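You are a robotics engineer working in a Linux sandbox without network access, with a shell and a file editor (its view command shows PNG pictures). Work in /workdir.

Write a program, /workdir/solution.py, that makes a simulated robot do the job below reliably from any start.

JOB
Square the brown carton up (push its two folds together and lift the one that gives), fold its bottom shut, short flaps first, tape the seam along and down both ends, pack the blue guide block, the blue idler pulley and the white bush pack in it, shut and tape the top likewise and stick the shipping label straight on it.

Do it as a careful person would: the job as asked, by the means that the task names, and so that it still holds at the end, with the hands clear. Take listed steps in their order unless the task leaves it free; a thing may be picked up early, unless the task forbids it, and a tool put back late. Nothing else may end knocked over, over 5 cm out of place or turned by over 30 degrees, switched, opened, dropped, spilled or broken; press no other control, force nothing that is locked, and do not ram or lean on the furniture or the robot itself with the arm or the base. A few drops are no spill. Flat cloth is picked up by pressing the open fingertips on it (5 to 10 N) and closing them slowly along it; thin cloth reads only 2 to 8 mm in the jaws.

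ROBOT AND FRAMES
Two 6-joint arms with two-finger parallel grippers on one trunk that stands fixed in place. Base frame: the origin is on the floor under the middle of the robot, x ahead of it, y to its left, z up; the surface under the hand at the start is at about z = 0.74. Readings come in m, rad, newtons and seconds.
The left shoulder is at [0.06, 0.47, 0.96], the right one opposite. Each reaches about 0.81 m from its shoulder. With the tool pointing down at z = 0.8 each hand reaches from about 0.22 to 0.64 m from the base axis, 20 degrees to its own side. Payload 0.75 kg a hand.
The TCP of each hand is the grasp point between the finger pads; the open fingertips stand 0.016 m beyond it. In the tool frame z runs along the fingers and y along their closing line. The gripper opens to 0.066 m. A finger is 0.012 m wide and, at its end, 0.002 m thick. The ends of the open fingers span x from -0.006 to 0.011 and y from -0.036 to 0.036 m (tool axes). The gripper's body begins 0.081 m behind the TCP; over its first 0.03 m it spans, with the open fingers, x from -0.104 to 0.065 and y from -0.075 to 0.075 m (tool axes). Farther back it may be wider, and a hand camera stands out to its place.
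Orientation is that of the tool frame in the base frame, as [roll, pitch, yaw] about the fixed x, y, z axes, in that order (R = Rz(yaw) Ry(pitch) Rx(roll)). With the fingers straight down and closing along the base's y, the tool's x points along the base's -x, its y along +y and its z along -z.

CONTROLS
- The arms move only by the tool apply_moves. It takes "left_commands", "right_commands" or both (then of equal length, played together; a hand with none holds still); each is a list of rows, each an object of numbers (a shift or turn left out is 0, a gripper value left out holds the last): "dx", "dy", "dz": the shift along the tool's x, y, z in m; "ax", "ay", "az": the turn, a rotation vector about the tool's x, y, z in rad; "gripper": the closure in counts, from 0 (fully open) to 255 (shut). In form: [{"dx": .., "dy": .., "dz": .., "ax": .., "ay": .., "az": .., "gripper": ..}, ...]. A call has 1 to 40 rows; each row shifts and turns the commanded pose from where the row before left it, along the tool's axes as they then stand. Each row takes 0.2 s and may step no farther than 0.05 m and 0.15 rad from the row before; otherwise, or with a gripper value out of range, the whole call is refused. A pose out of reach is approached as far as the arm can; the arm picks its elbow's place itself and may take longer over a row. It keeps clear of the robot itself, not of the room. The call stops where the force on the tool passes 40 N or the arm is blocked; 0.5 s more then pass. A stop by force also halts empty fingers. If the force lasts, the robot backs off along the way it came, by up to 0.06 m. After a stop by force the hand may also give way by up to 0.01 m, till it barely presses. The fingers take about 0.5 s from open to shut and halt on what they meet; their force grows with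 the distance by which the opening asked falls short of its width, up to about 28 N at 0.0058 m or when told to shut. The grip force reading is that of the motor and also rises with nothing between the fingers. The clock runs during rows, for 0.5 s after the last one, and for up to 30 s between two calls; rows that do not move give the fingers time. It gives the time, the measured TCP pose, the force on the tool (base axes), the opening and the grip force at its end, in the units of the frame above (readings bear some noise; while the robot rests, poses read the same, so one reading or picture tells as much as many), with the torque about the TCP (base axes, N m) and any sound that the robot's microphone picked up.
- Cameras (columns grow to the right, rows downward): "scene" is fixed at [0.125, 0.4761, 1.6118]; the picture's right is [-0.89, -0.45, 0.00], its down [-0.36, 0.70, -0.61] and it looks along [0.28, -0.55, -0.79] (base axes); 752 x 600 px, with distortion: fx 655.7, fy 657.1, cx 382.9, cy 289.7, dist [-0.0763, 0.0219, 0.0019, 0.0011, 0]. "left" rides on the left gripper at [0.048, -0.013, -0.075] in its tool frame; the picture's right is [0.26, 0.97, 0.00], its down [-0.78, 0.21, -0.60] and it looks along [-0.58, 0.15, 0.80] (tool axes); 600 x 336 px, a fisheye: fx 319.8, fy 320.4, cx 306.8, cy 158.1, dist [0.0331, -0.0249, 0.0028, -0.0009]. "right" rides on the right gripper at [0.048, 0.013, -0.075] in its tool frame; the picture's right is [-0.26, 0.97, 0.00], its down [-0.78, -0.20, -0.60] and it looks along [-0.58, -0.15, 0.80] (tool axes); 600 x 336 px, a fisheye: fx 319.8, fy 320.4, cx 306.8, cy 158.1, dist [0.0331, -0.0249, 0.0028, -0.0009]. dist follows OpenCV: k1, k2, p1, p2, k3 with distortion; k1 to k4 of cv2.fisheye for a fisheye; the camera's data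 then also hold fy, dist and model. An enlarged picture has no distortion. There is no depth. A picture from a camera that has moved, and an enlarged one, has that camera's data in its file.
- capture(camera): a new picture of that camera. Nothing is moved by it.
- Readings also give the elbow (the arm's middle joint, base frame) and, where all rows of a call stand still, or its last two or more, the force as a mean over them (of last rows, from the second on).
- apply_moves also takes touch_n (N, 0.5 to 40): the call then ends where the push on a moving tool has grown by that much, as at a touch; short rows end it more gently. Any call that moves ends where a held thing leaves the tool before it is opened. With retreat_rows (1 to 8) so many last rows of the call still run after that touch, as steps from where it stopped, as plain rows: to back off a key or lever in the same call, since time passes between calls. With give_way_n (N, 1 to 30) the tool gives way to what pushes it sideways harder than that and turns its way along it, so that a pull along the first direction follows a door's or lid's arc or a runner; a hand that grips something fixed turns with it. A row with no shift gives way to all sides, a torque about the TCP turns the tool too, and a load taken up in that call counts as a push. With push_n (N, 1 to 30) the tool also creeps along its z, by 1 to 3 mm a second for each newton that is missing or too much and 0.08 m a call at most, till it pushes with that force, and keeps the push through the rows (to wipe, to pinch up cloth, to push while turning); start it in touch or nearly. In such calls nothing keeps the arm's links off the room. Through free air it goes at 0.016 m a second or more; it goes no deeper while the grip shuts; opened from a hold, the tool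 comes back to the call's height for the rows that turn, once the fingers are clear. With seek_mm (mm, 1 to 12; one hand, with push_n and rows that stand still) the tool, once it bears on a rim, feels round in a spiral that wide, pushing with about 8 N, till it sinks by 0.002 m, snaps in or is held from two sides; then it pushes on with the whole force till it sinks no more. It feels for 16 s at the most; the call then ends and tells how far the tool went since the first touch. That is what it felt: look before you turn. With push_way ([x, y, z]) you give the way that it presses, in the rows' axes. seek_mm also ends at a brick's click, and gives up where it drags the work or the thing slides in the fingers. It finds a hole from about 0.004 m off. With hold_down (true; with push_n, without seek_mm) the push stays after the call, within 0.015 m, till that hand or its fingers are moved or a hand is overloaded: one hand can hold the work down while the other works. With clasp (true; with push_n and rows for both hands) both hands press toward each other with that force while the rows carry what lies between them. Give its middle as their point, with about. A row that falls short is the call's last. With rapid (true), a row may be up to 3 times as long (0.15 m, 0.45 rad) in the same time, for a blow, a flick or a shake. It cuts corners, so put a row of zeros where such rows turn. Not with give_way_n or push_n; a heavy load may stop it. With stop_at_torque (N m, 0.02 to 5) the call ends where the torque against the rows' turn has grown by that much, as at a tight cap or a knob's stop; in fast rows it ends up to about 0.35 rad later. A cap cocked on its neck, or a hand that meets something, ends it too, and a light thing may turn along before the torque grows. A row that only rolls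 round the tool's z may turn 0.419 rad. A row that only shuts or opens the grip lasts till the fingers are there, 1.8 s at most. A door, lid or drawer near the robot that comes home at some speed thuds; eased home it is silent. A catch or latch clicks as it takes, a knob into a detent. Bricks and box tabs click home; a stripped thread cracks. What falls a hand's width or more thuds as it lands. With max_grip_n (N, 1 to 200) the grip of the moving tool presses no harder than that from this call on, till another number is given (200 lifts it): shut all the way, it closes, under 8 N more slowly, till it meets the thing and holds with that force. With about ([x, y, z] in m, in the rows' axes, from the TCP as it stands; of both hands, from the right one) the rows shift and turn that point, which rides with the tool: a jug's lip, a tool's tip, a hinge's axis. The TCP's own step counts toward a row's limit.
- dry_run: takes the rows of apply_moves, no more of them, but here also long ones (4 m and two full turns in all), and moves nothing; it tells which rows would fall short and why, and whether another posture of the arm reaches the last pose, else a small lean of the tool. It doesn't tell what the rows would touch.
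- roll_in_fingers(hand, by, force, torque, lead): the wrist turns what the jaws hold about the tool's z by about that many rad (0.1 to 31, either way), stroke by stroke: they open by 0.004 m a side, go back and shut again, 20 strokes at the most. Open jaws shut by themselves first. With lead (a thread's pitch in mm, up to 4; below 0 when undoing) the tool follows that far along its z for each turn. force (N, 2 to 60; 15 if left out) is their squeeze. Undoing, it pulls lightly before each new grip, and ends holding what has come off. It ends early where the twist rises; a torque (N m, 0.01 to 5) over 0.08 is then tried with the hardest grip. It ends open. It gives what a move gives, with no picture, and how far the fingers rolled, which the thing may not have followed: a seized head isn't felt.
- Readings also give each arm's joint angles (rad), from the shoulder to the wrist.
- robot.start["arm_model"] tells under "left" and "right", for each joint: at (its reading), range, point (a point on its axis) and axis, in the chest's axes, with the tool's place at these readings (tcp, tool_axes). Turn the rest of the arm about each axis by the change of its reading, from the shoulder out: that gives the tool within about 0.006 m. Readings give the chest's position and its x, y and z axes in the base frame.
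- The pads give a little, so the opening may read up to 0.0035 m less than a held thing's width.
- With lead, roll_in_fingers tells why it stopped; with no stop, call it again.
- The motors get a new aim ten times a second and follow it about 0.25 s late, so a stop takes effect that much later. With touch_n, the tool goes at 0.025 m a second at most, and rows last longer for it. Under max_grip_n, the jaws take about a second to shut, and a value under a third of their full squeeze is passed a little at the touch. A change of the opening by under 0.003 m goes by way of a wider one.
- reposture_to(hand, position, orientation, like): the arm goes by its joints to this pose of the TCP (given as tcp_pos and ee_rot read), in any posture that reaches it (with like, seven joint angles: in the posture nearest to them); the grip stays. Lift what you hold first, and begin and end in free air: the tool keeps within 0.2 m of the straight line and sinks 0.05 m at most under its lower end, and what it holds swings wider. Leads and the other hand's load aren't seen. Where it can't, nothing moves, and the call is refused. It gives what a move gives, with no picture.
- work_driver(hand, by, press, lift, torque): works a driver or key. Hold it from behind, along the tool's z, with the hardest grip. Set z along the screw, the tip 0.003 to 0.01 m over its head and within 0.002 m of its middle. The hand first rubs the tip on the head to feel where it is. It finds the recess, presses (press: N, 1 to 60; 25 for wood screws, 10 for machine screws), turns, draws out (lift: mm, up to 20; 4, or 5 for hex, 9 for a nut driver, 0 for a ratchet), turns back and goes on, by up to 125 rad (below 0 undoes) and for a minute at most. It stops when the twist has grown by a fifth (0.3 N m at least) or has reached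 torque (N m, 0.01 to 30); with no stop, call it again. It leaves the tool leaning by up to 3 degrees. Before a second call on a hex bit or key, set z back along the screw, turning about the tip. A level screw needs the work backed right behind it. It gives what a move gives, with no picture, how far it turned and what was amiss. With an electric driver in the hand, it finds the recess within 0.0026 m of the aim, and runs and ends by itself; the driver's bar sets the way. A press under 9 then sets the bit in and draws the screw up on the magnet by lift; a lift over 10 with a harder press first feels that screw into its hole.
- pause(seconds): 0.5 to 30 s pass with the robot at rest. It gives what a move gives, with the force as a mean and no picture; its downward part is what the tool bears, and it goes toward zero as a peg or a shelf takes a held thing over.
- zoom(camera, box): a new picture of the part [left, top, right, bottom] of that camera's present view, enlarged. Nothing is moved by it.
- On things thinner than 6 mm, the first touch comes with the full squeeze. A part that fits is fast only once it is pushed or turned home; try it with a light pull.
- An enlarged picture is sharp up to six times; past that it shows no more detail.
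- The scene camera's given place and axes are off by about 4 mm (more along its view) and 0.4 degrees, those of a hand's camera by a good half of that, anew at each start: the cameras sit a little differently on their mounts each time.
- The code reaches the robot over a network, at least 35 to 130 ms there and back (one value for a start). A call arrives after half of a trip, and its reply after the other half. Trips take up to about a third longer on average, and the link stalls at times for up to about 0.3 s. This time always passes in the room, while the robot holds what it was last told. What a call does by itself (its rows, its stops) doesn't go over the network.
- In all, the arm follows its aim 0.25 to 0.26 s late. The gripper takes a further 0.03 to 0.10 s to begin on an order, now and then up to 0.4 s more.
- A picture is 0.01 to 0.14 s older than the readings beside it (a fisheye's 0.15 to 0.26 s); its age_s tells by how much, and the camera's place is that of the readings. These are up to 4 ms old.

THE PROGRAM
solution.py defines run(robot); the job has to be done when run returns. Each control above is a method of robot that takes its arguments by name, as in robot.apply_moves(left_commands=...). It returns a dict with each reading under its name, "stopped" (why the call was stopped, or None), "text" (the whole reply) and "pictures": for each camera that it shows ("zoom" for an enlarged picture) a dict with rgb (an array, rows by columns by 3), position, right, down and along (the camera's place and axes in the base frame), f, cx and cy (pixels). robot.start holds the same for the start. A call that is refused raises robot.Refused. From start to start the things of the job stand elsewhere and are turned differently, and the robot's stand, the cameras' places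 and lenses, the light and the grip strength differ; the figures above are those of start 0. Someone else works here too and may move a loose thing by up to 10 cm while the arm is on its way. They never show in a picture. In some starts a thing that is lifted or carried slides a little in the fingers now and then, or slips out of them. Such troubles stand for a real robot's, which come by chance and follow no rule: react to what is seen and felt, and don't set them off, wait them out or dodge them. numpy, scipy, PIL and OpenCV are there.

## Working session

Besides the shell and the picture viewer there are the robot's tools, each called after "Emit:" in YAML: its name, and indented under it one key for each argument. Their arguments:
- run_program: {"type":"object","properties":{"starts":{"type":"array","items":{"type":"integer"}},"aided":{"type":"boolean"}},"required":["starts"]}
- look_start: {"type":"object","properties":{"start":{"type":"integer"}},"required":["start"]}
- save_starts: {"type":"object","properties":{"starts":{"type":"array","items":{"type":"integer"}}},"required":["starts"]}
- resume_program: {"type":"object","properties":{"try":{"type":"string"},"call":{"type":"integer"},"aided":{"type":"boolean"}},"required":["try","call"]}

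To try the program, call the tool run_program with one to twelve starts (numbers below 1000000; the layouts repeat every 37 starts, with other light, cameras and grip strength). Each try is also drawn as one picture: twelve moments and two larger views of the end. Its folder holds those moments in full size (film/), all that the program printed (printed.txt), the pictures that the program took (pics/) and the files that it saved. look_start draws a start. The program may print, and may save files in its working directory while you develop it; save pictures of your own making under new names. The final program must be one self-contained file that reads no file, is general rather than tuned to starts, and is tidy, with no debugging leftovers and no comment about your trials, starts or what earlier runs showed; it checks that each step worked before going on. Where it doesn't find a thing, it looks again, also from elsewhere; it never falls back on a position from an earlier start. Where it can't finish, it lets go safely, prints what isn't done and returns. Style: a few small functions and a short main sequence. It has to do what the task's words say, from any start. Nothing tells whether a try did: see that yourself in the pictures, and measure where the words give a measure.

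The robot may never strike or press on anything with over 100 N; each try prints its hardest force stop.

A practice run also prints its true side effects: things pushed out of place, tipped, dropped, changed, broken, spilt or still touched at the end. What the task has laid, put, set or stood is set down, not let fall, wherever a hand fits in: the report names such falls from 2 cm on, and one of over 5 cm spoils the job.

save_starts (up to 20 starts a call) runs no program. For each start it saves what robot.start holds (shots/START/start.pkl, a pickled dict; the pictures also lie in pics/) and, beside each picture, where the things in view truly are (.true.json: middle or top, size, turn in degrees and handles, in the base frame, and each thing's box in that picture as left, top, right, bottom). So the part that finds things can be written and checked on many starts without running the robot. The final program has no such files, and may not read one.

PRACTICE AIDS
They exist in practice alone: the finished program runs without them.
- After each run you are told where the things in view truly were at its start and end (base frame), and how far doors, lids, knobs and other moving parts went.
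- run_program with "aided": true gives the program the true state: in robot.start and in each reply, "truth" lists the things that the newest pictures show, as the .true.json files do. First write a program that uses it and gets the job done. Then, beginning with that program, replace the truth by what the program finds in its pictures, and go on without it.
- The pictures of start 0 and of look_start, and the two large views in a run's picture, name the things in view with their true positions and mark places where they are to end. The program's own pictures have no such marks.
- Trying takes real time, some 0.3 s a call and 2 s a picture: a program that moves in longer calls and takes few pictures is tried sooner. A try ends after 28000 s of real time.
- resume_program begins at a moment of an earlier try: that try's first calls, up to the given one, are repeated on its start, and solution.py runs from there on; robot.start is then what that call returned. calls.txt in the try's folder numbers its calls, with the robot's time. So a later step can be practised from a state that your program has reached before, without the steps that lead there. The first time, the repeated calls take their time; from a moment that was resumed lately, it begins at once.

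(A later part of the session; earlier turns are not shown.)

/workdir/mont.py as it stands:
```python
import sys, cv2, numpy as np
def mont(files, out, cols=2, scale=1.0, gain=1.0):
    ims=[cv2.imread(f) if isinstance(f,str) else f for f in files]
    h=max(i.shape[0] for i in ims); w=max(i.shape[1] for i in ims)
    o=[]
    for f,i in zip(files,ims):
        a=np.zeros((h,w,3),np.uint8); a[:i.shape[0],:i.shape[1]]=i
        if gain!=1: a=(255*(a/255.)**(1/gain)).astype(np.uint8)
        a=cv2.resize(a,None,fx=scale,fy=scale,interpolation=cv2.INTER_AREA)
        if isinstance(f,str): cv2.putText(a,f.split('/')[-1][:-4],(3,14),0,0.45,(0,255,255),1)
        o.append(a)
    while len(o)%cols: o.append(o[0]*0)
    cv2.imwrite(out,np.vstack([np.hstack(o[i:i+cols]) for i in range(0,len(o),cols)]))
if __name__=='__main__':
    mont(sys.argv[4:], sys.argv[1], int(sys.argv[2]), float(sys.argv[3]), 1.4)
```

View /workdir/tmp/a.png

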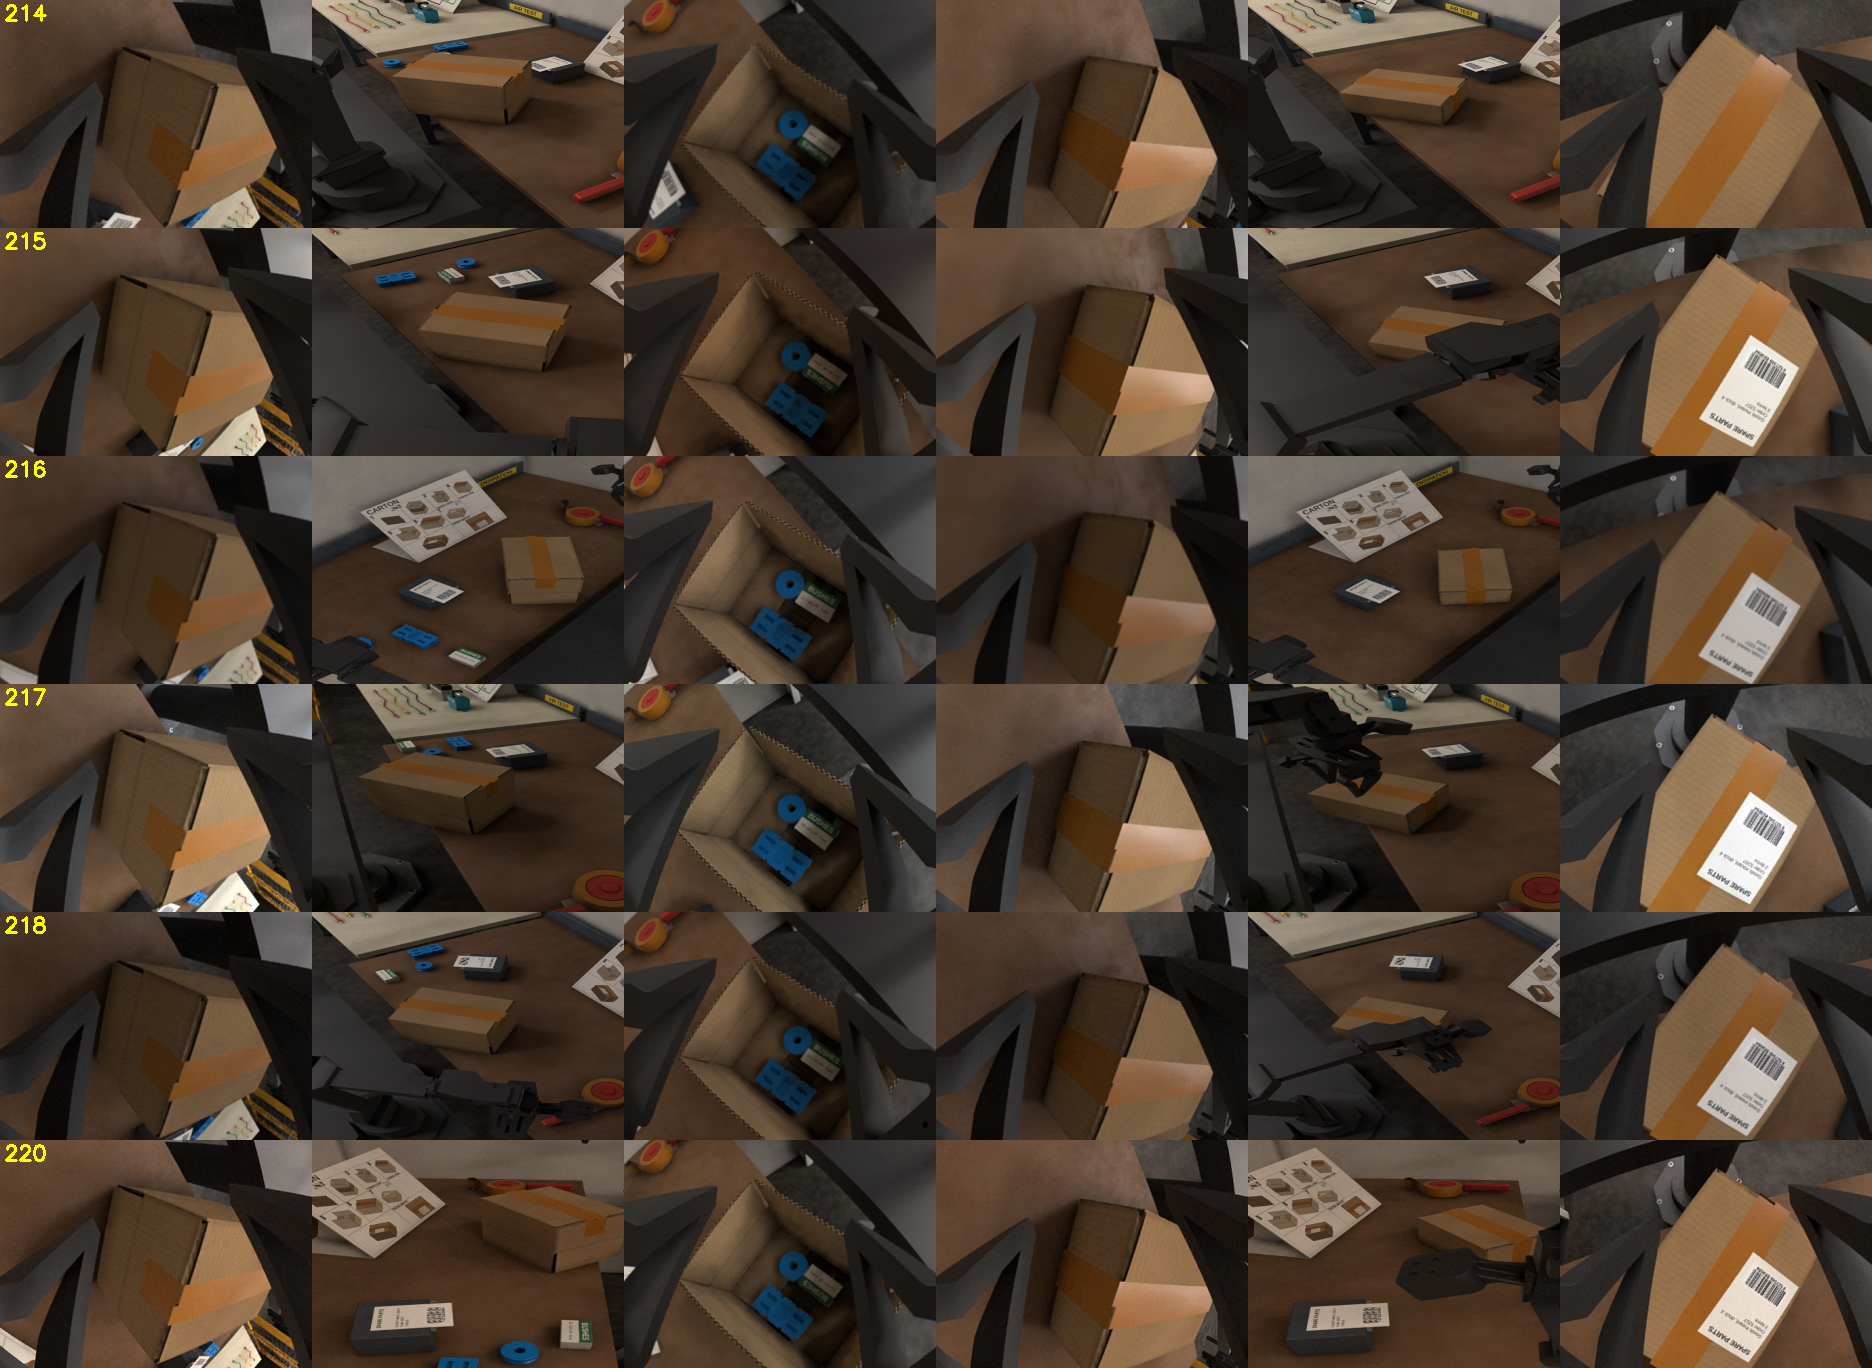

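View /workdir/tmp/b.png

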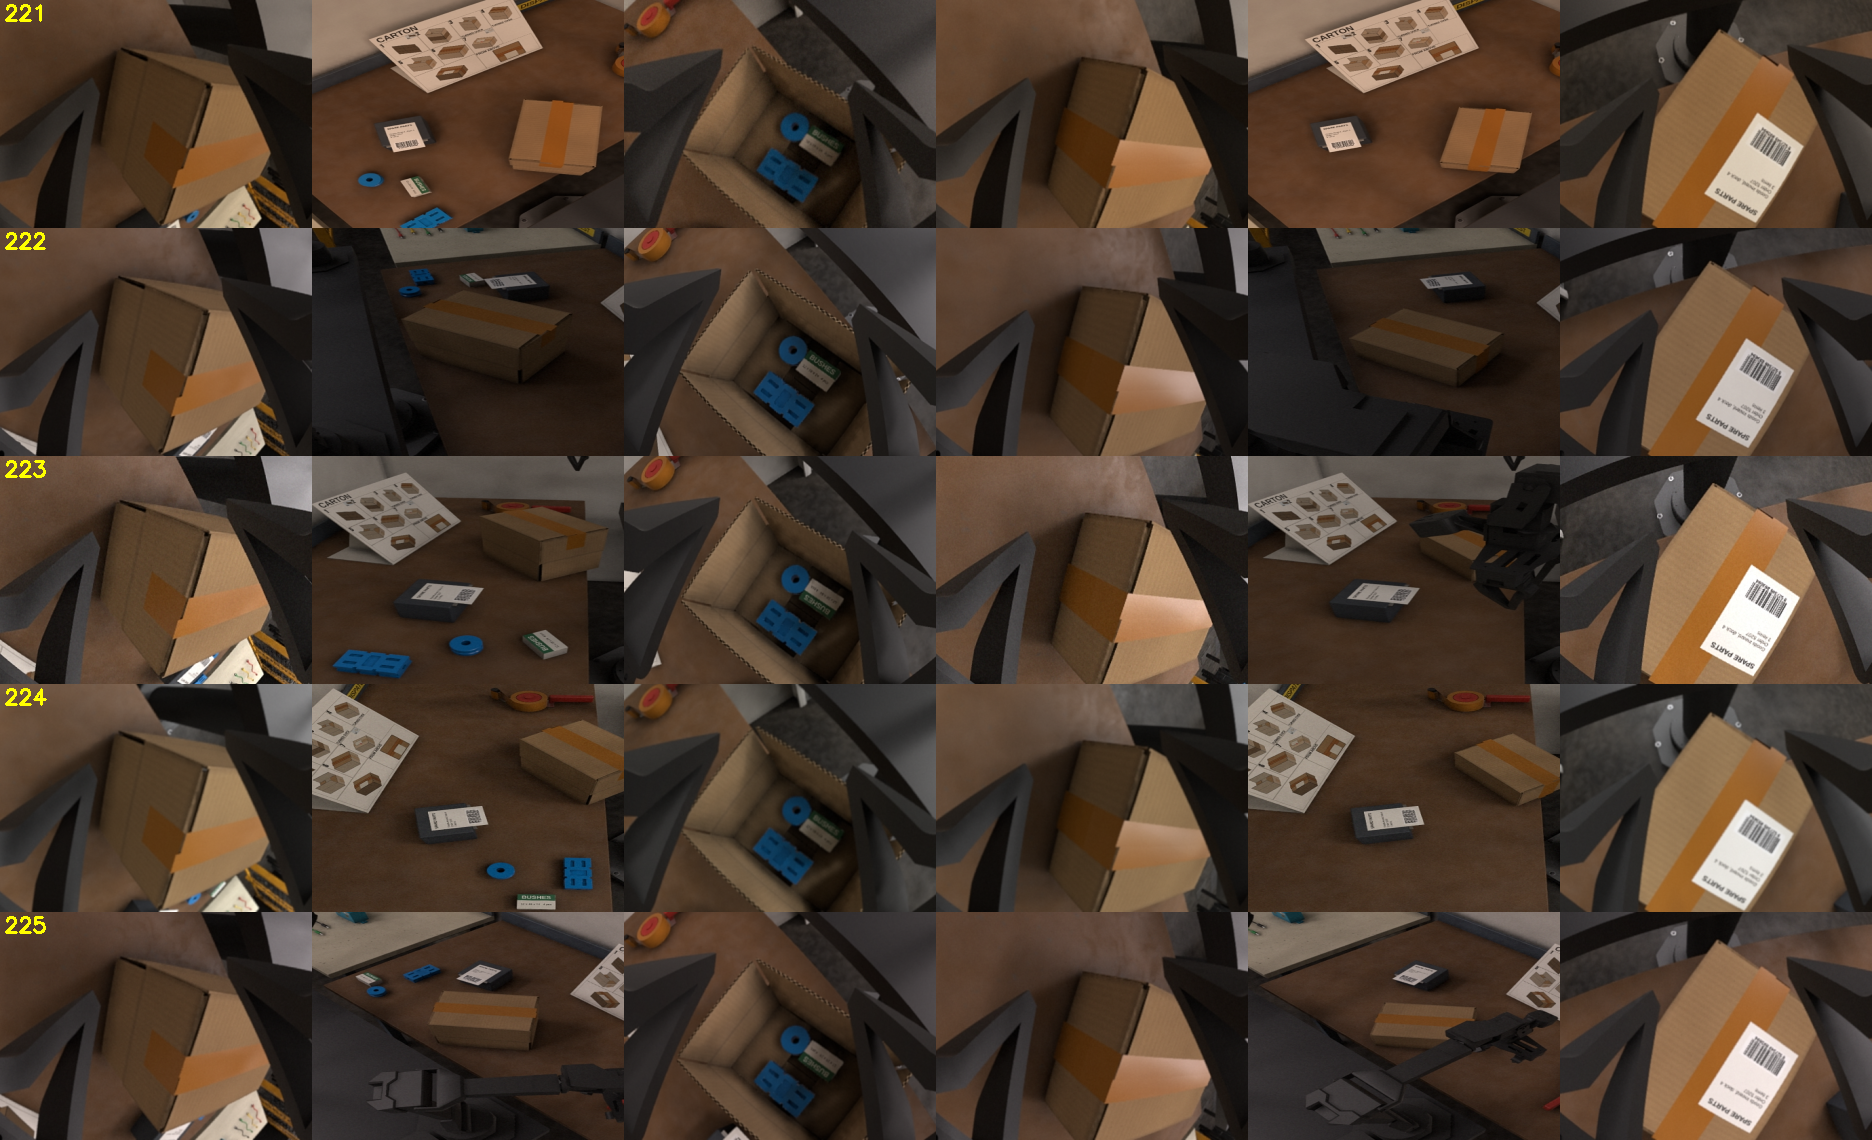

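View /workdir/tmp/c.png

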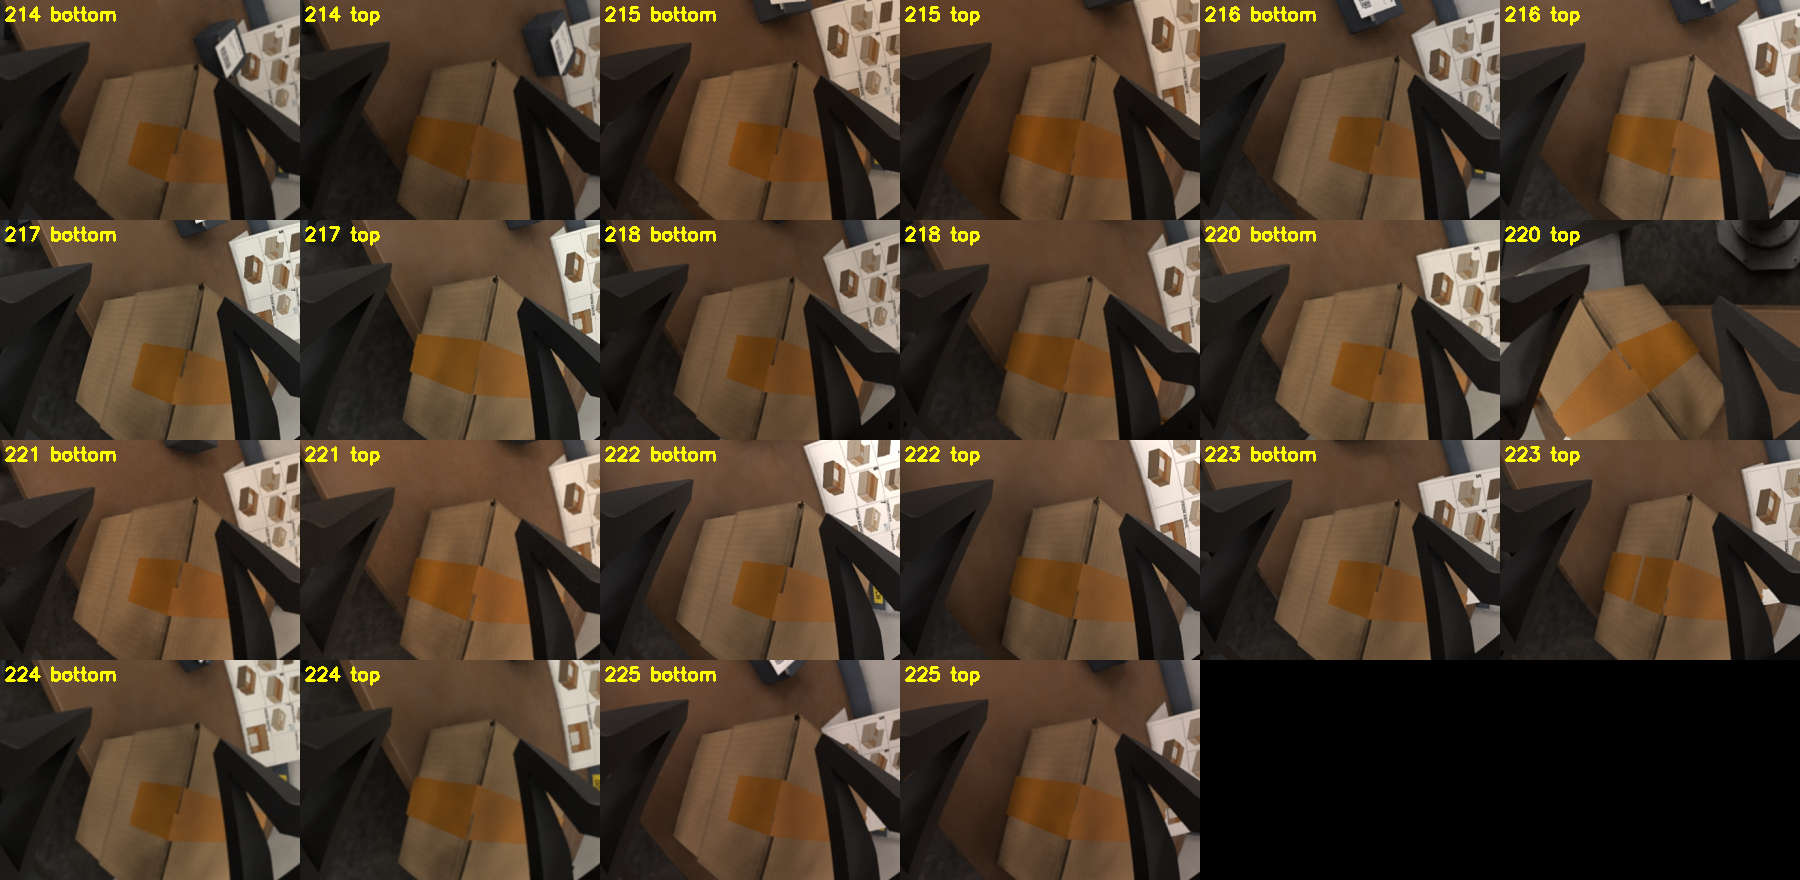

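```bash
cd /workdir && cp solution.py tmp/final_145.py && cp -r src tmp/src_145 && ls runs/144_start214/pics/*.png | tail -14 | xargs -n1 basename | tr '\n' ' ' && cd runs/144_start214/pics && python3 /workdir/mont.py /workdir/tmp/a.png 4 0.6 $(ls *.png | grep -v scene | tail -8)
```

```text
561_right.png 565_scene.png 568_left.png 571_scene.png 573_scene.png 575_scene.png 578_right.png 587_scene.png 589_scene.png 592_right.png 616_right.png 619_right.png 622_right.png 631_right.png 
```

View /workdir/tmp/a.png

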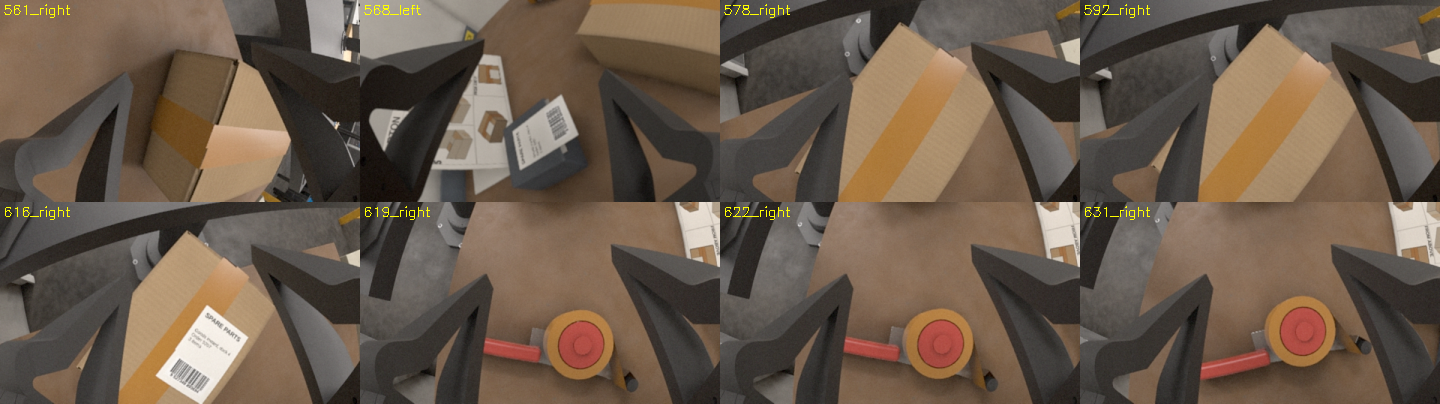

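Emit:
run_program:
  starts: [219,226,227,228,229,230,231,232,233,234,235,236]

```text
start 219: the program ran to its end; ended at 1292 s after 523 calls; force stops 0; side effects: none; picture: runs/145_start219/film.png
truly, at the start (base frame, m): brown carton middle [0.47, -0.165, 0.742], turned -90.0 degrees; blue guide block middle [0.323, 0.011, 0.754], turned -167.0 degrees; brown carton inside top [0.425, -0.165, 0.828], turned -90.0 degrees; blue idler pulley middle [0.343, 0.168, 0.753], turned 130.0 degrees; white bush pack middle [0.469, 0.218, 0.755], turned -168.0 degrees; shipping label middle [0.585, 0.07, 0.815], turned -90.0 degrees; brown carton front bottom flap middle [0.376, -0.165, 0.742], turned to 0.0 degrees (shut 90.0, open 0.0); brown carton left bottom flap middle [0.38, -0.13, 0.749], turned to 0.0 degrees (shut 90.0, open 0.0); brown carton back bottom flap middle [0.376, -0.335, 0.752], turned to 0.0 degrees (shut 90.0, open 0.0); brown carton left wall middle [0.47, -0.13, 0.749], turned to 2.0 degrees (shut 90.0, open 0.0); brown carton back wall middle [0.47, -0.335, 0.752], turned to 178.0 degrees (shut 90.0, open 0.0); brown carton right bottom flap middle [0.38, -0.37, 0.745], turned to -0.0 degrees (shut 90.0, open 0.0); brown carton right wall middle [0.47, -0.37, 0.745], turned to 2.0 degrees (shut 90.0, open 0.0); brown carton left top flap middle [0.56, -0.13, 0.749], turned to 0.0 degrees (shut 90.0, open 0.0); brown carton front top flap middle [0.564, -0.165, 0.742], turned to 0.0 degrees (shut 90.0, open 0.0); brown carton back top flap middle [0.564, -0.335, 0.752], turned to 0.0 degrees (shut 90.0, open 0.0)
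truly, at the end (base frame, m): brown carton middle [0.463, -0.109, 0.792], turned -54.0 degrees; shipping label middle [0.429, -0.139, 0.845], turned -144.0 degrees; brown carton right top flap middle [0.439, -0.227, 0.836], turned to 94.7 degrees (shut 90.0, open 0.0); brown carton back top flap middle [0.361, -0.19, 0.843], turned to 90.1 degrees (shut 90.0, open 0.0); red tape gun middle [0.485, -0.585, 0.769], turned 10.0 degrees; brown carton right wall middle [0.466, -0.261, 0.792], turned to 87.8 degrees (shut 90.0, open 0.0); brown carton back wall middle [0.326, -0.216, 0.792], turned to 92.2 degrees (shut 90.0, open 0.0); brown carton front top flap middle [0.428, -0.134, 0.843], turned to 90.3 degrees (shut 90.0, open 0.0); brown carton left top flap middle [0.349, -0.098, 0.838], turned to 91.7 degrees (shut 90.0, open 0.0)
truly, parts that move: brown carton front bottom flap turns from 90 (shut) to 0 (open) degrees: 0 at the start, 0 to 90.3 on the way, 90 at the end; brown carton left bottom flap turns from 90 (shut) to 0 (open) degrees: 0 at the start, 0 to 150 on the way, 89.8 at the end; brown carton back bottom flap turns from 90 (shut) to 0 (open) degrees: 0 at the start, 0 to 90.5 on the way, 90 at the end; brown carton left wall turns from 90 (shut) to 0 (open) degrees: 2 at the start, 2 to 135 on the way, 87.8 at the end; brown carton back wall turns from 90 (shut) to 0 (open) degrees: 178 at the start, 45 to 178 on the way, 92.2 at the end; brown carton right bottom flap turns from 90 (shut) to 0 (open) degrees: -0 at the start, -0 to 158 on the way, 89.7 at the end; brown carton right wall turns from 90 (shut) to 0 (open) degrees: 2 at the start, 2 to 135 on the way, 87.8 at the end; brown carton left top flap turns from 90 (shut) to 0 (open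) degrees: 0 at the start, 0 to 150.4 on the way, 91.7 at the end

start 226: the program ran to its end; ended at 1257 s after 506 calls; force stops 0; side effects: none; picture: runs/145_start226/film.png
truly, at the start (base frame, m): brown carton middle [0.36, -0.084, 0.742], turned -58.0 degrees; blue guide block middle [0.453, 0.202, 0.754], turned -91.0 degrees; brown carton inside top [0.322, -0.108, 0.828], turned -58.0 degrees; blue idler pulley middle [0.298, 0.298, 0.753], turned 28.0 degrees; white bush pack middle [0.432, 0.282, 0.755], turned 14.0 degrees; shipping label middle [0.589, 0.118, 0.815], turned -125.0 degrees; brown carton left wall middle [0.341, -0.054, 0.749], turned to 2.0 degrees (shut 90.0, open 0.0); brown carton left bottom flap middle [0.265, -0.101, 0.749], turned to 0.0 degrees (shut 90.0, open 0.0); brown carton front bottom flap middle [0.28, -0.133, 0.742], turned to 0.0 degrees (shut 90.0, open 0.0); brown carton left top flap middle [0.418, -0.007, 0.749], turned to 0.0 degrees (shut 90.0, open 0.0); brown carton front top flap middle [0.44, -0.035, 0.742], turned to 0.0 degrees (shut 90.0, open 0.0); brown carton back wall middle [0.449, -0.229, 0.752], turned to 178.0 degrees (shut 90.0, open 0.0); brown carton back bottom flap middle [0.369, -0.278, 0.752], turned to 0.0 degrees (shut 90.0, open 0.0); brown carton back top flap middle [0.529, -0.179, 0.752], turned to 0.0 degrees (shut 90.0, open 0.0); label feeder middle [0.61, 0.103, 0.777], turned -125.0 degrees
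truly, at the end (base frame, m): brown carton middle [0.463, -0.116, 0.792], turned -52.0 degrees; shipping label middle [0.428, -0.149, 0.845], turned -141.0 degrees; brown carton right top flap middle [0.444, -0.232, 0.839], turned to 90.2 degrees (shut 90.0, open 0.0); brown carton back top flap middle [0.362, -0.198, 0.843], turned to 90.1 degrees (shut 90.0, open 0.0); brown carton back wall middle [0.328, -0.225, 0.792], turned to 90.6 degrees (shut 90.0, open 0.0); brown carton right wall middle [0.471, -0.266, 0.792], turned to 89.4 degrees (shut 90.0, open 0.0); red tape gun middle [0.551, -0.475, 0.769], turned 7.0 degrees; brown carton front top flap middle [0.429, -0.143, 0.843], turned to 90.3 degrees (shut 90.0, open 0.0); brown carton left top flap middle [0.347, -0.109, 0.838], turned to 91.7 degrees (shut 90.0, open 0.0)
truly, parts that move: brown carton left wall turns from 90 (shut) to 0 (open) degrees: 2 at the start, 2 to 135 on the way, 89.4 at the end; brown carton left bottom flap turns from 90 (shut) to 0 (open) degrees: 0 at the start, 0 to 150.6 on the way, 89.7 at the end; brown carton front bottom flap turns from 90 (shut) to 0 (open) degrees: 0 at the start, 0 to 90.5 on the way, 90 at the end; brown carton left top flap turns from 90 (shut) to 0 (open) degrees: 0 at the start, 0 to 150.4 on the way, 91.7 at the end; brown carton front top flap turns from 90 (shut) to 0 (open) degrees: 0 at the start, -0.2 to 90.4 on the way, 90.3 at the end; brown carton back wall turns from 90 (shut) to 0 (open) degrees: 178 at the start, 45 to 178 on the way, 90.6 at the end; brown carton back bottom flap turns from 90 (shut) to 0 (open) degrees: 0 at the start, 0 to 90.5 on the way, 90 at the end; brown carton back top flap turns from 90 (shut) to 0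 (open) degrees: 0 at the start, -0.7 to 90.3 on the way, 90.1 at the end

start 227: the program ran to its end; ended at 1245 s after 507 calls; force stops 0; side effects: none; picture: runs/145_start227/film.png
truly, at the start (base frame, m): brown carton middle [0.41, -0.029, 0.742], turned -76.0 degrees; blue guide block middle [0.357, 0.188, 0.754], turned 62.0 degrees; brown carton inside top [0.367, -0.04, 0.828], turned -76.0 degrees; blue idler pulley middle [0.416, 0.351, 0.753], turned 60.0 degrees; white bush pack middle [0.319, 0.318, 0.755], turned 113.0 degrees; shipping label middle [0.529, 0.192, 0.815], turned -82.0 degrees; label feeder middle [0.555, 0.196, 0.777], turned -82.0 degrees; brown carton left bottom flap middle [0.314, -0.016, 0.749], turned to 0.0 degrees (shut 90.0, open 0.0); brown carton front bottom flap middle [0.319, -0.051, 0.742], turned to 0.0 degrees (shut 90.0, open 0.0); brown carton left wall middle [0.401, 0.005, 0.749], turned to 2.0 degrees (shut 90.0, open 0.0); brown carton back bottom flap middle [0.36, -0.216, 0.752], turned to 0.0 degrees (shut 90.0, open 0.0); brown carton left top flap middle [0.489, 0.027, 0.749], turned to 0.0 degrees (shut 90.0, open 0.0); brown carton back wall middle [0.451, -0.194, 0.752], turned to 178.0 degrees (shut 90.0, open 0.0); brown carton front top flap middle [0.501, -0.006, 0.742], turned to 0.0 degrees (shut 90.0, open 0.0); brown carton back top flap middle [0.542, -0.171, 0.752], turned to 0.0 degrees (shut 90.0, open 0.0)
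truly, at the end (base frame, m): brown carton middle [0.459, -0.103, 0.792], turned -51.0 degrees; shipping label middle [0.423, -0.139, 0.845], turned -142.0 degrees; red tape gun middle [0.46, -0.417, 0.769], turned 12.0 degrees; brown carton right top flap middle [0.442, -0.221, 0.839], turned to 90.0 degrees (shut 90.0, open 0.0); brown carton back top flap middle [0.36, -0.189, 0.843], turned to 90.1 degrees (shut 90.0, open 0.0); brown carton back wall middle [0.327, -0.216, 0.792], turned to 91.2 degrees (shut 90.0, open 0.0); brown carton right wall middle [0.47, -0.254, 0.792], turned to 88.8 degrees (shut 90.0, open 0.0); brown carton front top flap middle [0.425, -0.131, 0.843], turned to 90.3 degrees (shut 90.0, open 0.0); brown carton left top flap middle [0.343, -0.099, 0.838], turned to 91.2 degrees (shut 90.0, open 0.0)
truly, parts that move: brown carton left bottom flap turns from 90 (shut) to 0 (open) degrees: 0 at the start, 0 to 149.8 on the way, 89.7 at the end; brown carton front bottom flap turns from 90 (shut) to 0 (open) degrees: 0 at the start, 0 to 90.4 on the way, 90 at the end; brown carton left wall turns from 90 (shut) to 0 (open) degrees: 2 at the start, 2 to 135 on the way, 88.8 at the end; brown carton back bottom flap turns from 90 (shut) to 0 (open) degrees: 0 at the start, 0 to 90.5 on the way, 90 at the end; brown carton left top flap turns from 90 (shut) to 0 (open) degrees: 0 at the start, 0 to 149.7 on the way, 91.2 at the end; brown carton back wall turns from 90 (shut) to 0 (open) degrees: 178 at the start, 45 to 178 on the way, 91.2 at the end; brown carton front top flap turns from 90 (shut) to 0 (open) degrees: 0 at the start, -0.3 to 90.3 on the way, 90.3 at the end; brown carton back top flap turns from 90 (shut) to 0 (open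) degrees: 0 at the start, -2.1 to 90.3 on the way, 90.1 at the end

start 228: the program ran to its end; ended at 1340 s after 567 calls; force stops 1, the hardest at 40 N; side effects: none; picture: runs/145_start228/film.png
truly, at the start (base frame, m): brown carton middle [0.47, -0.165, 0.742], turned -90.0 degrees; blue guide block middle [0.43, 0.058, 0.754], turned 64.0 degrees; brown carton inside top [0.425, -0.165, 0.828], turned -90.0 degrees; blue idler pulley middle [0.343, 0.202, 0.753], turned 3.0 degrees; white bush pack middle [0.459, 0.184, 0.755], turned -126.0 degrees; shipping label middle [0.585, 0.07, 0.815], turned -90.0 degrees; brown carton left bottom flap middle [0.38, -0.13, 0.749], turned to 0.0 degrees (shut 90.0, open 0.0); brown carton front bottom flap middle [0.376, -0.165, 0.742], turned to 0.0 degrees (shut 90.0, open 0.0); brown carton left wall middle [0.47, -0.13, 0.749], turned to 2.0 degrees (shut 90.0, open 0.0); brown carton back bottom flap middle [0.376, -0.335, 0.752], turned to 0.0 degrees (shut 90.0, open 0.0); brown carton back wall middle [0.47, -0.335, 0.752], turned to 178.0 degrees (shut 90.0, open 0.0); brown carton left top flap middle [0.56, -0.13, 0.749], turned to 0.0 degrees (shut 90.0, open 0.0); brown carton front top flap middle [0.564, -0.165, 0.742], turned to 0.0 degrees (shut 90.0, open 0.0); brown carton back top flap middle [0.564, -0.335, 0.752], turned to 0.0 degrees (shut 90.0, open 0.0); label feeder middle [0.611, 0.07, 0.777], turned -90.0 degrees
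truly, at the end (base frame, m): brown carton middle [0.46, -0.112, 0.792], turned -53.0 degrees; shipping label middle [0.427, -0.142, 0.845], turned -141.0 degrees; brown carton right top flap middle [0.439, -0.23, 0.835], turned to 95.5 degrees (shut 90.0, open 0.0); brown carton back top flap middle [0.359, -0.195, 0.843], turned to 90.1 degrees (shut 90.0, open 0.0); red tape gun middle [0.488, -0.595, 0.769], turned 13.0 degrees; brown carton right wall middle [0.466, -0.264, 0.792], turned to 88.0 degrees (shut 90.0, open 0.0); brown carton back wall middle [0.325, -0.221, 0.792], turned to 92.0 degrees (shut 90.0, open 0.0); brown carton front top flap middle [0.425, -0.138, 0.843], turned to 90.3 degrees (shut 90.0, open 0.0); brown carton left top flap middle [0.346, -0.103, 0.838], turned to 91.4 degrees (shut 90.0, open 0.0)
truly, parts that move: brown carton left bottom flap turns from 90 (shut) to 0 (open) degrees: 0 at the start, 0 to 149.7 on the way, 89.7 at the end; brown carton front bottom flap turns from 90 (shut) to 0 (open) degrees: 0 at the start, 0 to 90.3 on the way, 90 at the end; brown carton left wall turns from 90 (shut) to 0 (open) degrees: 2 at the start, 2 to 135 on the way, 88 at the end; brown carton back bottom flap turns from 90 (shut) to 0 (open) degrees: 0 at the start, 0 to 90.5 on the way, 90 at the end; brown carton back wall turns from 90 (shut) to 0 (open) degrees: 178 at the start, 45 to 178 on the way, 92 at the end; brown carton left top flap turns from 90 (shut) to 0 (open) degrees: 0 at the start, 0 to 149.7 on the way, 91.4 at the end; brown carton front top flap turns from 90 (shut) to 0 (open) degrees: 0 at the start, -0.5 to 90.4 on the way, 90.3 at the end; brown carton back top flap turns from 90 (shut) to 0 (open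) degrees: 0 at the start, -1.7 to 90.4 on the way, 90.1 at the end

start 229: the program ran to its end; ended at 1263 s after 521 calls; force stops 0; side effects: none; picture: runs/145_start229/film.png
truly, at the start (base frame, m): blue guide block middle [0.336, 0.079, 0.754], turned 101.0 degrees; brown carton inside top [0.468, -0.148, 0.828], turned -94.0 degrees; blue idler pulley middle [0.432, 0.199, 0.753], turned 135.0 degrees; white bush pack middle [0.479, 0.063, 0.755], turned 103.0 degrees; shipping label middle [0.585, 0.12, 0.815], turned -90.0 degrees; brown carton front bottom flap middle [0.419, -0.145, 0.742], turned to 0.0 degrees (shut 90.0, open 0.0); brown carton left bottom flap middle [0.425, -0.11, 0.749], turned to 0.0 degrees (shut 90.0, open 0.0); brown carton back bottom flap middle [0.408, -0.314, 0.752], turned to 0.0 degrees (shut 90.0, open 0.0); brown carton right bottom flap middle [0.409, -0.349, 0.745], turned to -0.0 degrees (shut 90.0, open 0.0); label feeder middle [0.611, 0.12, 0.777], turned -90.0 degrees; brown carton left wall middle [0.514, -0.116, 0.749], turned to 2.0 degrees (shut 90.0, open 0.0); brown carton back wall middle [0.501, -0.32, 0.752], turned to 178.0 degrees (shut 90.0, open 0.0); brown carton right wall middle [0.499, -0.355, 0.745], turned to 2.0 degrees (shut 90.0, open 0.0); brown carton left top flap middle [0.604, -0.121, 0.749], turned to 0.0 degrees (shut 90.0, open 0.0); brown carton front top flap middle [0.606, -0.157, 0.742], turned to 0.0 degrees (shut 90.0, open 0.0)
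truly, at the end (base frame, m): brown carton middle [0.461, -0.108, 0.792], turned -53.0 degrees; shipping label middle [0.428, -0.135, 0.845], turned -143.0 degrees; brown carton right top flap middle [0.44, -0.225, 0.839], turned to 90.0 degrees (shut 90.0, open 0.0); red tape gun middle [0.486, -0.535, 0.769], turned 10.0 degrees; brown carton back top flap middle [0.359, -0.19, 0.843], turned to 90.1 degrees (shut 90.0, open 0.0); brown carton right wall middle [0.467, -0.259, 0.792], turned to 88.8 degrees (shut 90.0, open 0.0); brown carton back wall middle [0.325, -0.216, 0.792], turned to 91.2 degrees (shut 90.0, open 0.0); brown carton front top flap middle [0.427, -0.134, 0.843], turned to 90.3 degrees (shut 90.0, open 0.0); brown carton left top flap middle [0.346, -0.099, 0.838], turned to 91.9 degrees (shut 90.0, open 0.0)
truly, parts that move: brown carton front bottom flap turns from 90 (shut) to 0 (open) degrees: 0 at the start, 0 to 90.4 on the way, 90 at the end; brown carton left bottom flap turns from 90 (shut) to 0 (open) degrees: 0 at the start, 0 to 150.6 on the way, 89.8 at the end; brown carton back bottom flap turns from 90 (shut) to 0 (open) degrees: 0 at the start, 0 to 90.5 on the way, 90 at the end; brown carton right bottom flap turns from 90 (shut) to 0 (open) degrees: -0 at the start, -0 to 155.3 on the way, 89.7 at the end; brown carton left wall turns from 90 (shut) to 0 (open) degrees: 2 at the start, 2 to 135 on the way, 88.8 at the end; brown carton back wall turns from 90 (shut) to 0 (open) degrees: 178 at the start, 45 to 178 on the way, 91.2 at the end; brown carton right wall turns from 90 (shut) to 0 (open) degrees: 2 at the start, 2 to 135 on the way, 88.8 at the end; brown carton left top flap turns from 90 (shut) to 0 (open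) degrees: 0 at the start, 0 to 150.9 on the way, 91.9 at the end

start 230: the program ran to its end; ended at 1198 s after 509 calls; force stops 0; side effects: none; picture: runs/145_start230/film.png
truly, at the start (base frame, m): brown carton middle [0.463, -0.121, 0.742], turned -95.0 degrees; blue guide block middle [0.334, 0.073, 0.754], turned -71.0 degrees; brown carton inside top [0.419, -0.117, 0.828], turned -95.0 degrees; blue idler pulley middle [0.316, 0.175, 0.753], turned -105.0 degrees; white bush pack middle [0.403, 0.222, 0.755], turned 66.0 degrees; shipping label middle [0.527, 0.203, 0.815], turned -95.0 degrees; brown carton front bottom flap middle [0.37, -0.113, 0.742], turned to 0.0 degrees (shut 90.0, open 0.0); brown carton left bottom flap middle [0.377, -0.079, 0.749], turned to 0.0 degrees (shut 90.0, open 0.0); brown carton left wall middle [0.466, -0.086, 0.749], turned to 2.0 degrees (shut 90.0, open 0.0); brown carton back bottom flap middle [0.355, -0.282, 0.752], turned to 0.0 degrees (shut 90.0, open 0.0); brown carton back wall middle [0.449, -0.29, 0.752], turned to 178.0 degrees (shut 90.0, open 0.0); label feeder middle [0.552, 0.201, 0.777], turned -95.0 degrees; brown carton left top flap middle [0.556, -0.094, 0.749], turned to 0.0 degrees (shut 90.0, open 0.0); brown carton front top flap middle [0.557, -0.129, 0.742], turned to 0.0 degrees (shut 90.0, open 0.0); brown carton back top flap middle [0.542, -0.298, 0.752], turned to 0.0 degrees (shut 90.0, open 0.0); leaflet middle [0.795, -0.146, 0.873], turned -107.0 degrees
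truly, at the end (base frame, m): brown carton middle [0.456, -0.104, 0.792], turned -50.0 degrees; shipping label middle [0.424, -0.131, 0.845], turned -139.0 degrees; brown carton right top flap middle [0.44, -0.222, 0.839], turned to 90.0 degrees (shut 90.0, open 0.0); brown carton back top flap middle [0.358, -0.19, 0.843], turned to 90.1 degrees (shut 90.0, open 0.0); red tape gun middle [0.492, -0.571, 0.769], turned 20.0 degrees; brown carton back wall middle [0.325, -0.217, 0.792], turned to 91.3 degrees (shut 90.0, open 0.0); brown carton right wall middle [0.468, -0.254, 0.792], turned to 88.7 degrees (shut 90.0, open 0.0); brown carton front top flap middle [0.423, -0.131, 0.843], turned to 90.3 degrees (shut 90.0, open 0.0); brown carton left top flap middle [0.341, -0.099, 0.838], turned to 91.6 degrees (shut 90.0, open 0.0)
truly, parts that move: brown carton front bottom flap turns from 90 (shut) to 0 (open) degrees: 0 at the start, 0 to 90.3 on the way, 90 at the end; brown carton left bottom flap turns from 90 (shut) to 0 (open) degrees: 0 at the start, 0 to 151.1 on the way, 89.8 at the end; brown carton left wall turns from 90 (shut) to 0 (open) degrees: 2 at the start, 2 to 135 on the way, 88.7 at the end; brown carton back bottom flap turns from 90 (shut) to 0 (open) degrees: 0 at the start, 0 to 90.5 on the way, 90 at the end; brown carton back wall turns from 90 (shut) to 0 (open) degrees: 178 at the start, 45 to 178 on the way, 91.3 at the end; brown carton left top flap turns from 90 (shut) to 0 (open) degrees: 0 at the start, 0 to 150.3 on the way, 91.6 at the end; brown carton front top flap turns from 90 (shut) to 0 (open) degrees: 0 at the start, -0.1 to 90.3 on the way, 90.3 at the end; brown carton back top flap turns from 90 (shut) to 0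 (open) degrees: 0 at the start, -0.8 to 90.3 on the way, 90.1 at the end
  return _methods._mean(a, axis=axis, dtype=dtype,
  ret = ret.dtype.type(ret / rcount)

start 231: the program ran to its end; ended at 1293 s after 532 calls; force stops 0; side effects: none; picture: runs/145_start231/film.png
truly, at the start (base frame, m): brown carton middle [0.457, -0.167, 0.742], turned -99.0 degrees; blue guide block middle [0.442, 0.02, 0.754], turned -86.0 degrees; brown carton inside top [0.413, -0.161, 0.829], turned -99.0 degrees; blue idler pulley middle [0.422, 0.248, 0.753], turned 8.0 degrees; white bush pack middle [0.354, 0.153, 0.755], turned -24.0 degrees; shipping label middle [0.583, 0.036, 0.815], turned -98.0 degrees; brown carton back bottom flap middle [0.338, -0.321, 0.752], turned to 0.0 degrees (shut 90.0, open 0.0); brown carton back wall middle [0.431, -0.335, 0.752], turned to 178.0 degrees (shut 90.0, open 0.0); brown carton front bottom flap middle [0.364, -0.153, 0.742], turned to 0.0 degrees (shut 90.0, open 0.0); brown carton left bottom flap middle [0.373, -0.119, 0.749], turned to 0.0 degrees (shut 90.0, open 0.0); brown carton right bottom flap middle [0.337, -0.356, 0.745], turned to -0.0 degrees (shut 90.0, open 0.0); brown carton left wall middle [0.462, -0.133, 0.749], turned to 2.0 degrees (shut 90.0, open 0.0); brown carton right wall middle [0.426, -0.37, 0.745], turned to 2.0 degrees (shut 90.0, open 0.0); brown carton back top flap middle [0.524, -0.349, 0.752], turned to 0.0 degrees (shut 90.0, open 0.0); brown carton front top flap middle [0.55, -0.182, 0.742], turned to 0.0 degrees (shut 90.0, open 0.0); brown carton left top flap middle [0.551, -0.146, 0.749], turned to 0.0 degrees (shut 90.0, open 0.0)
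truly, at the end (base frame, m): brown carton middle [0.459, -0.106, 0.792], turned -51.0 degrees; shipping label middle [0.427, -0.136, 0.845], turned -140.0 degrees; brown carton right top flap middle [0.441, -0.222, 0.839], turned to 90.2 degrees (shut 90.0, open 0.0); brown carton back top flap middle [0.358, -0.189, 0.843], turned to 90.1 degrees (shut 90.0, open 0.0); brown carton back wall middle [0.325, -0.216, 0.792], turned to 90.5 degrees (shut 90.0, open 0.0); brown carton right wall middle [0.469, -0.256, 0.792], turned to 89.5 degrees (shut 90.0, open 0.0); red tape gun middle [0.548, -0.541, 0.769], turned 27.0 degrees; brown carton front top flap middle [0.425, -0.133, 0.843], turned to 90.3 degrees (shut 90.0, open 0.0); brown carton back bottom flap middle [0.358, -0.189, 0.742], turned to 90.0 degrees (shut 90.0, open 0.0); brown carton left top flap middle [0.342, -0.1, 0.838], turned to 91.8 degrees (shut 90.0, open 0.0)
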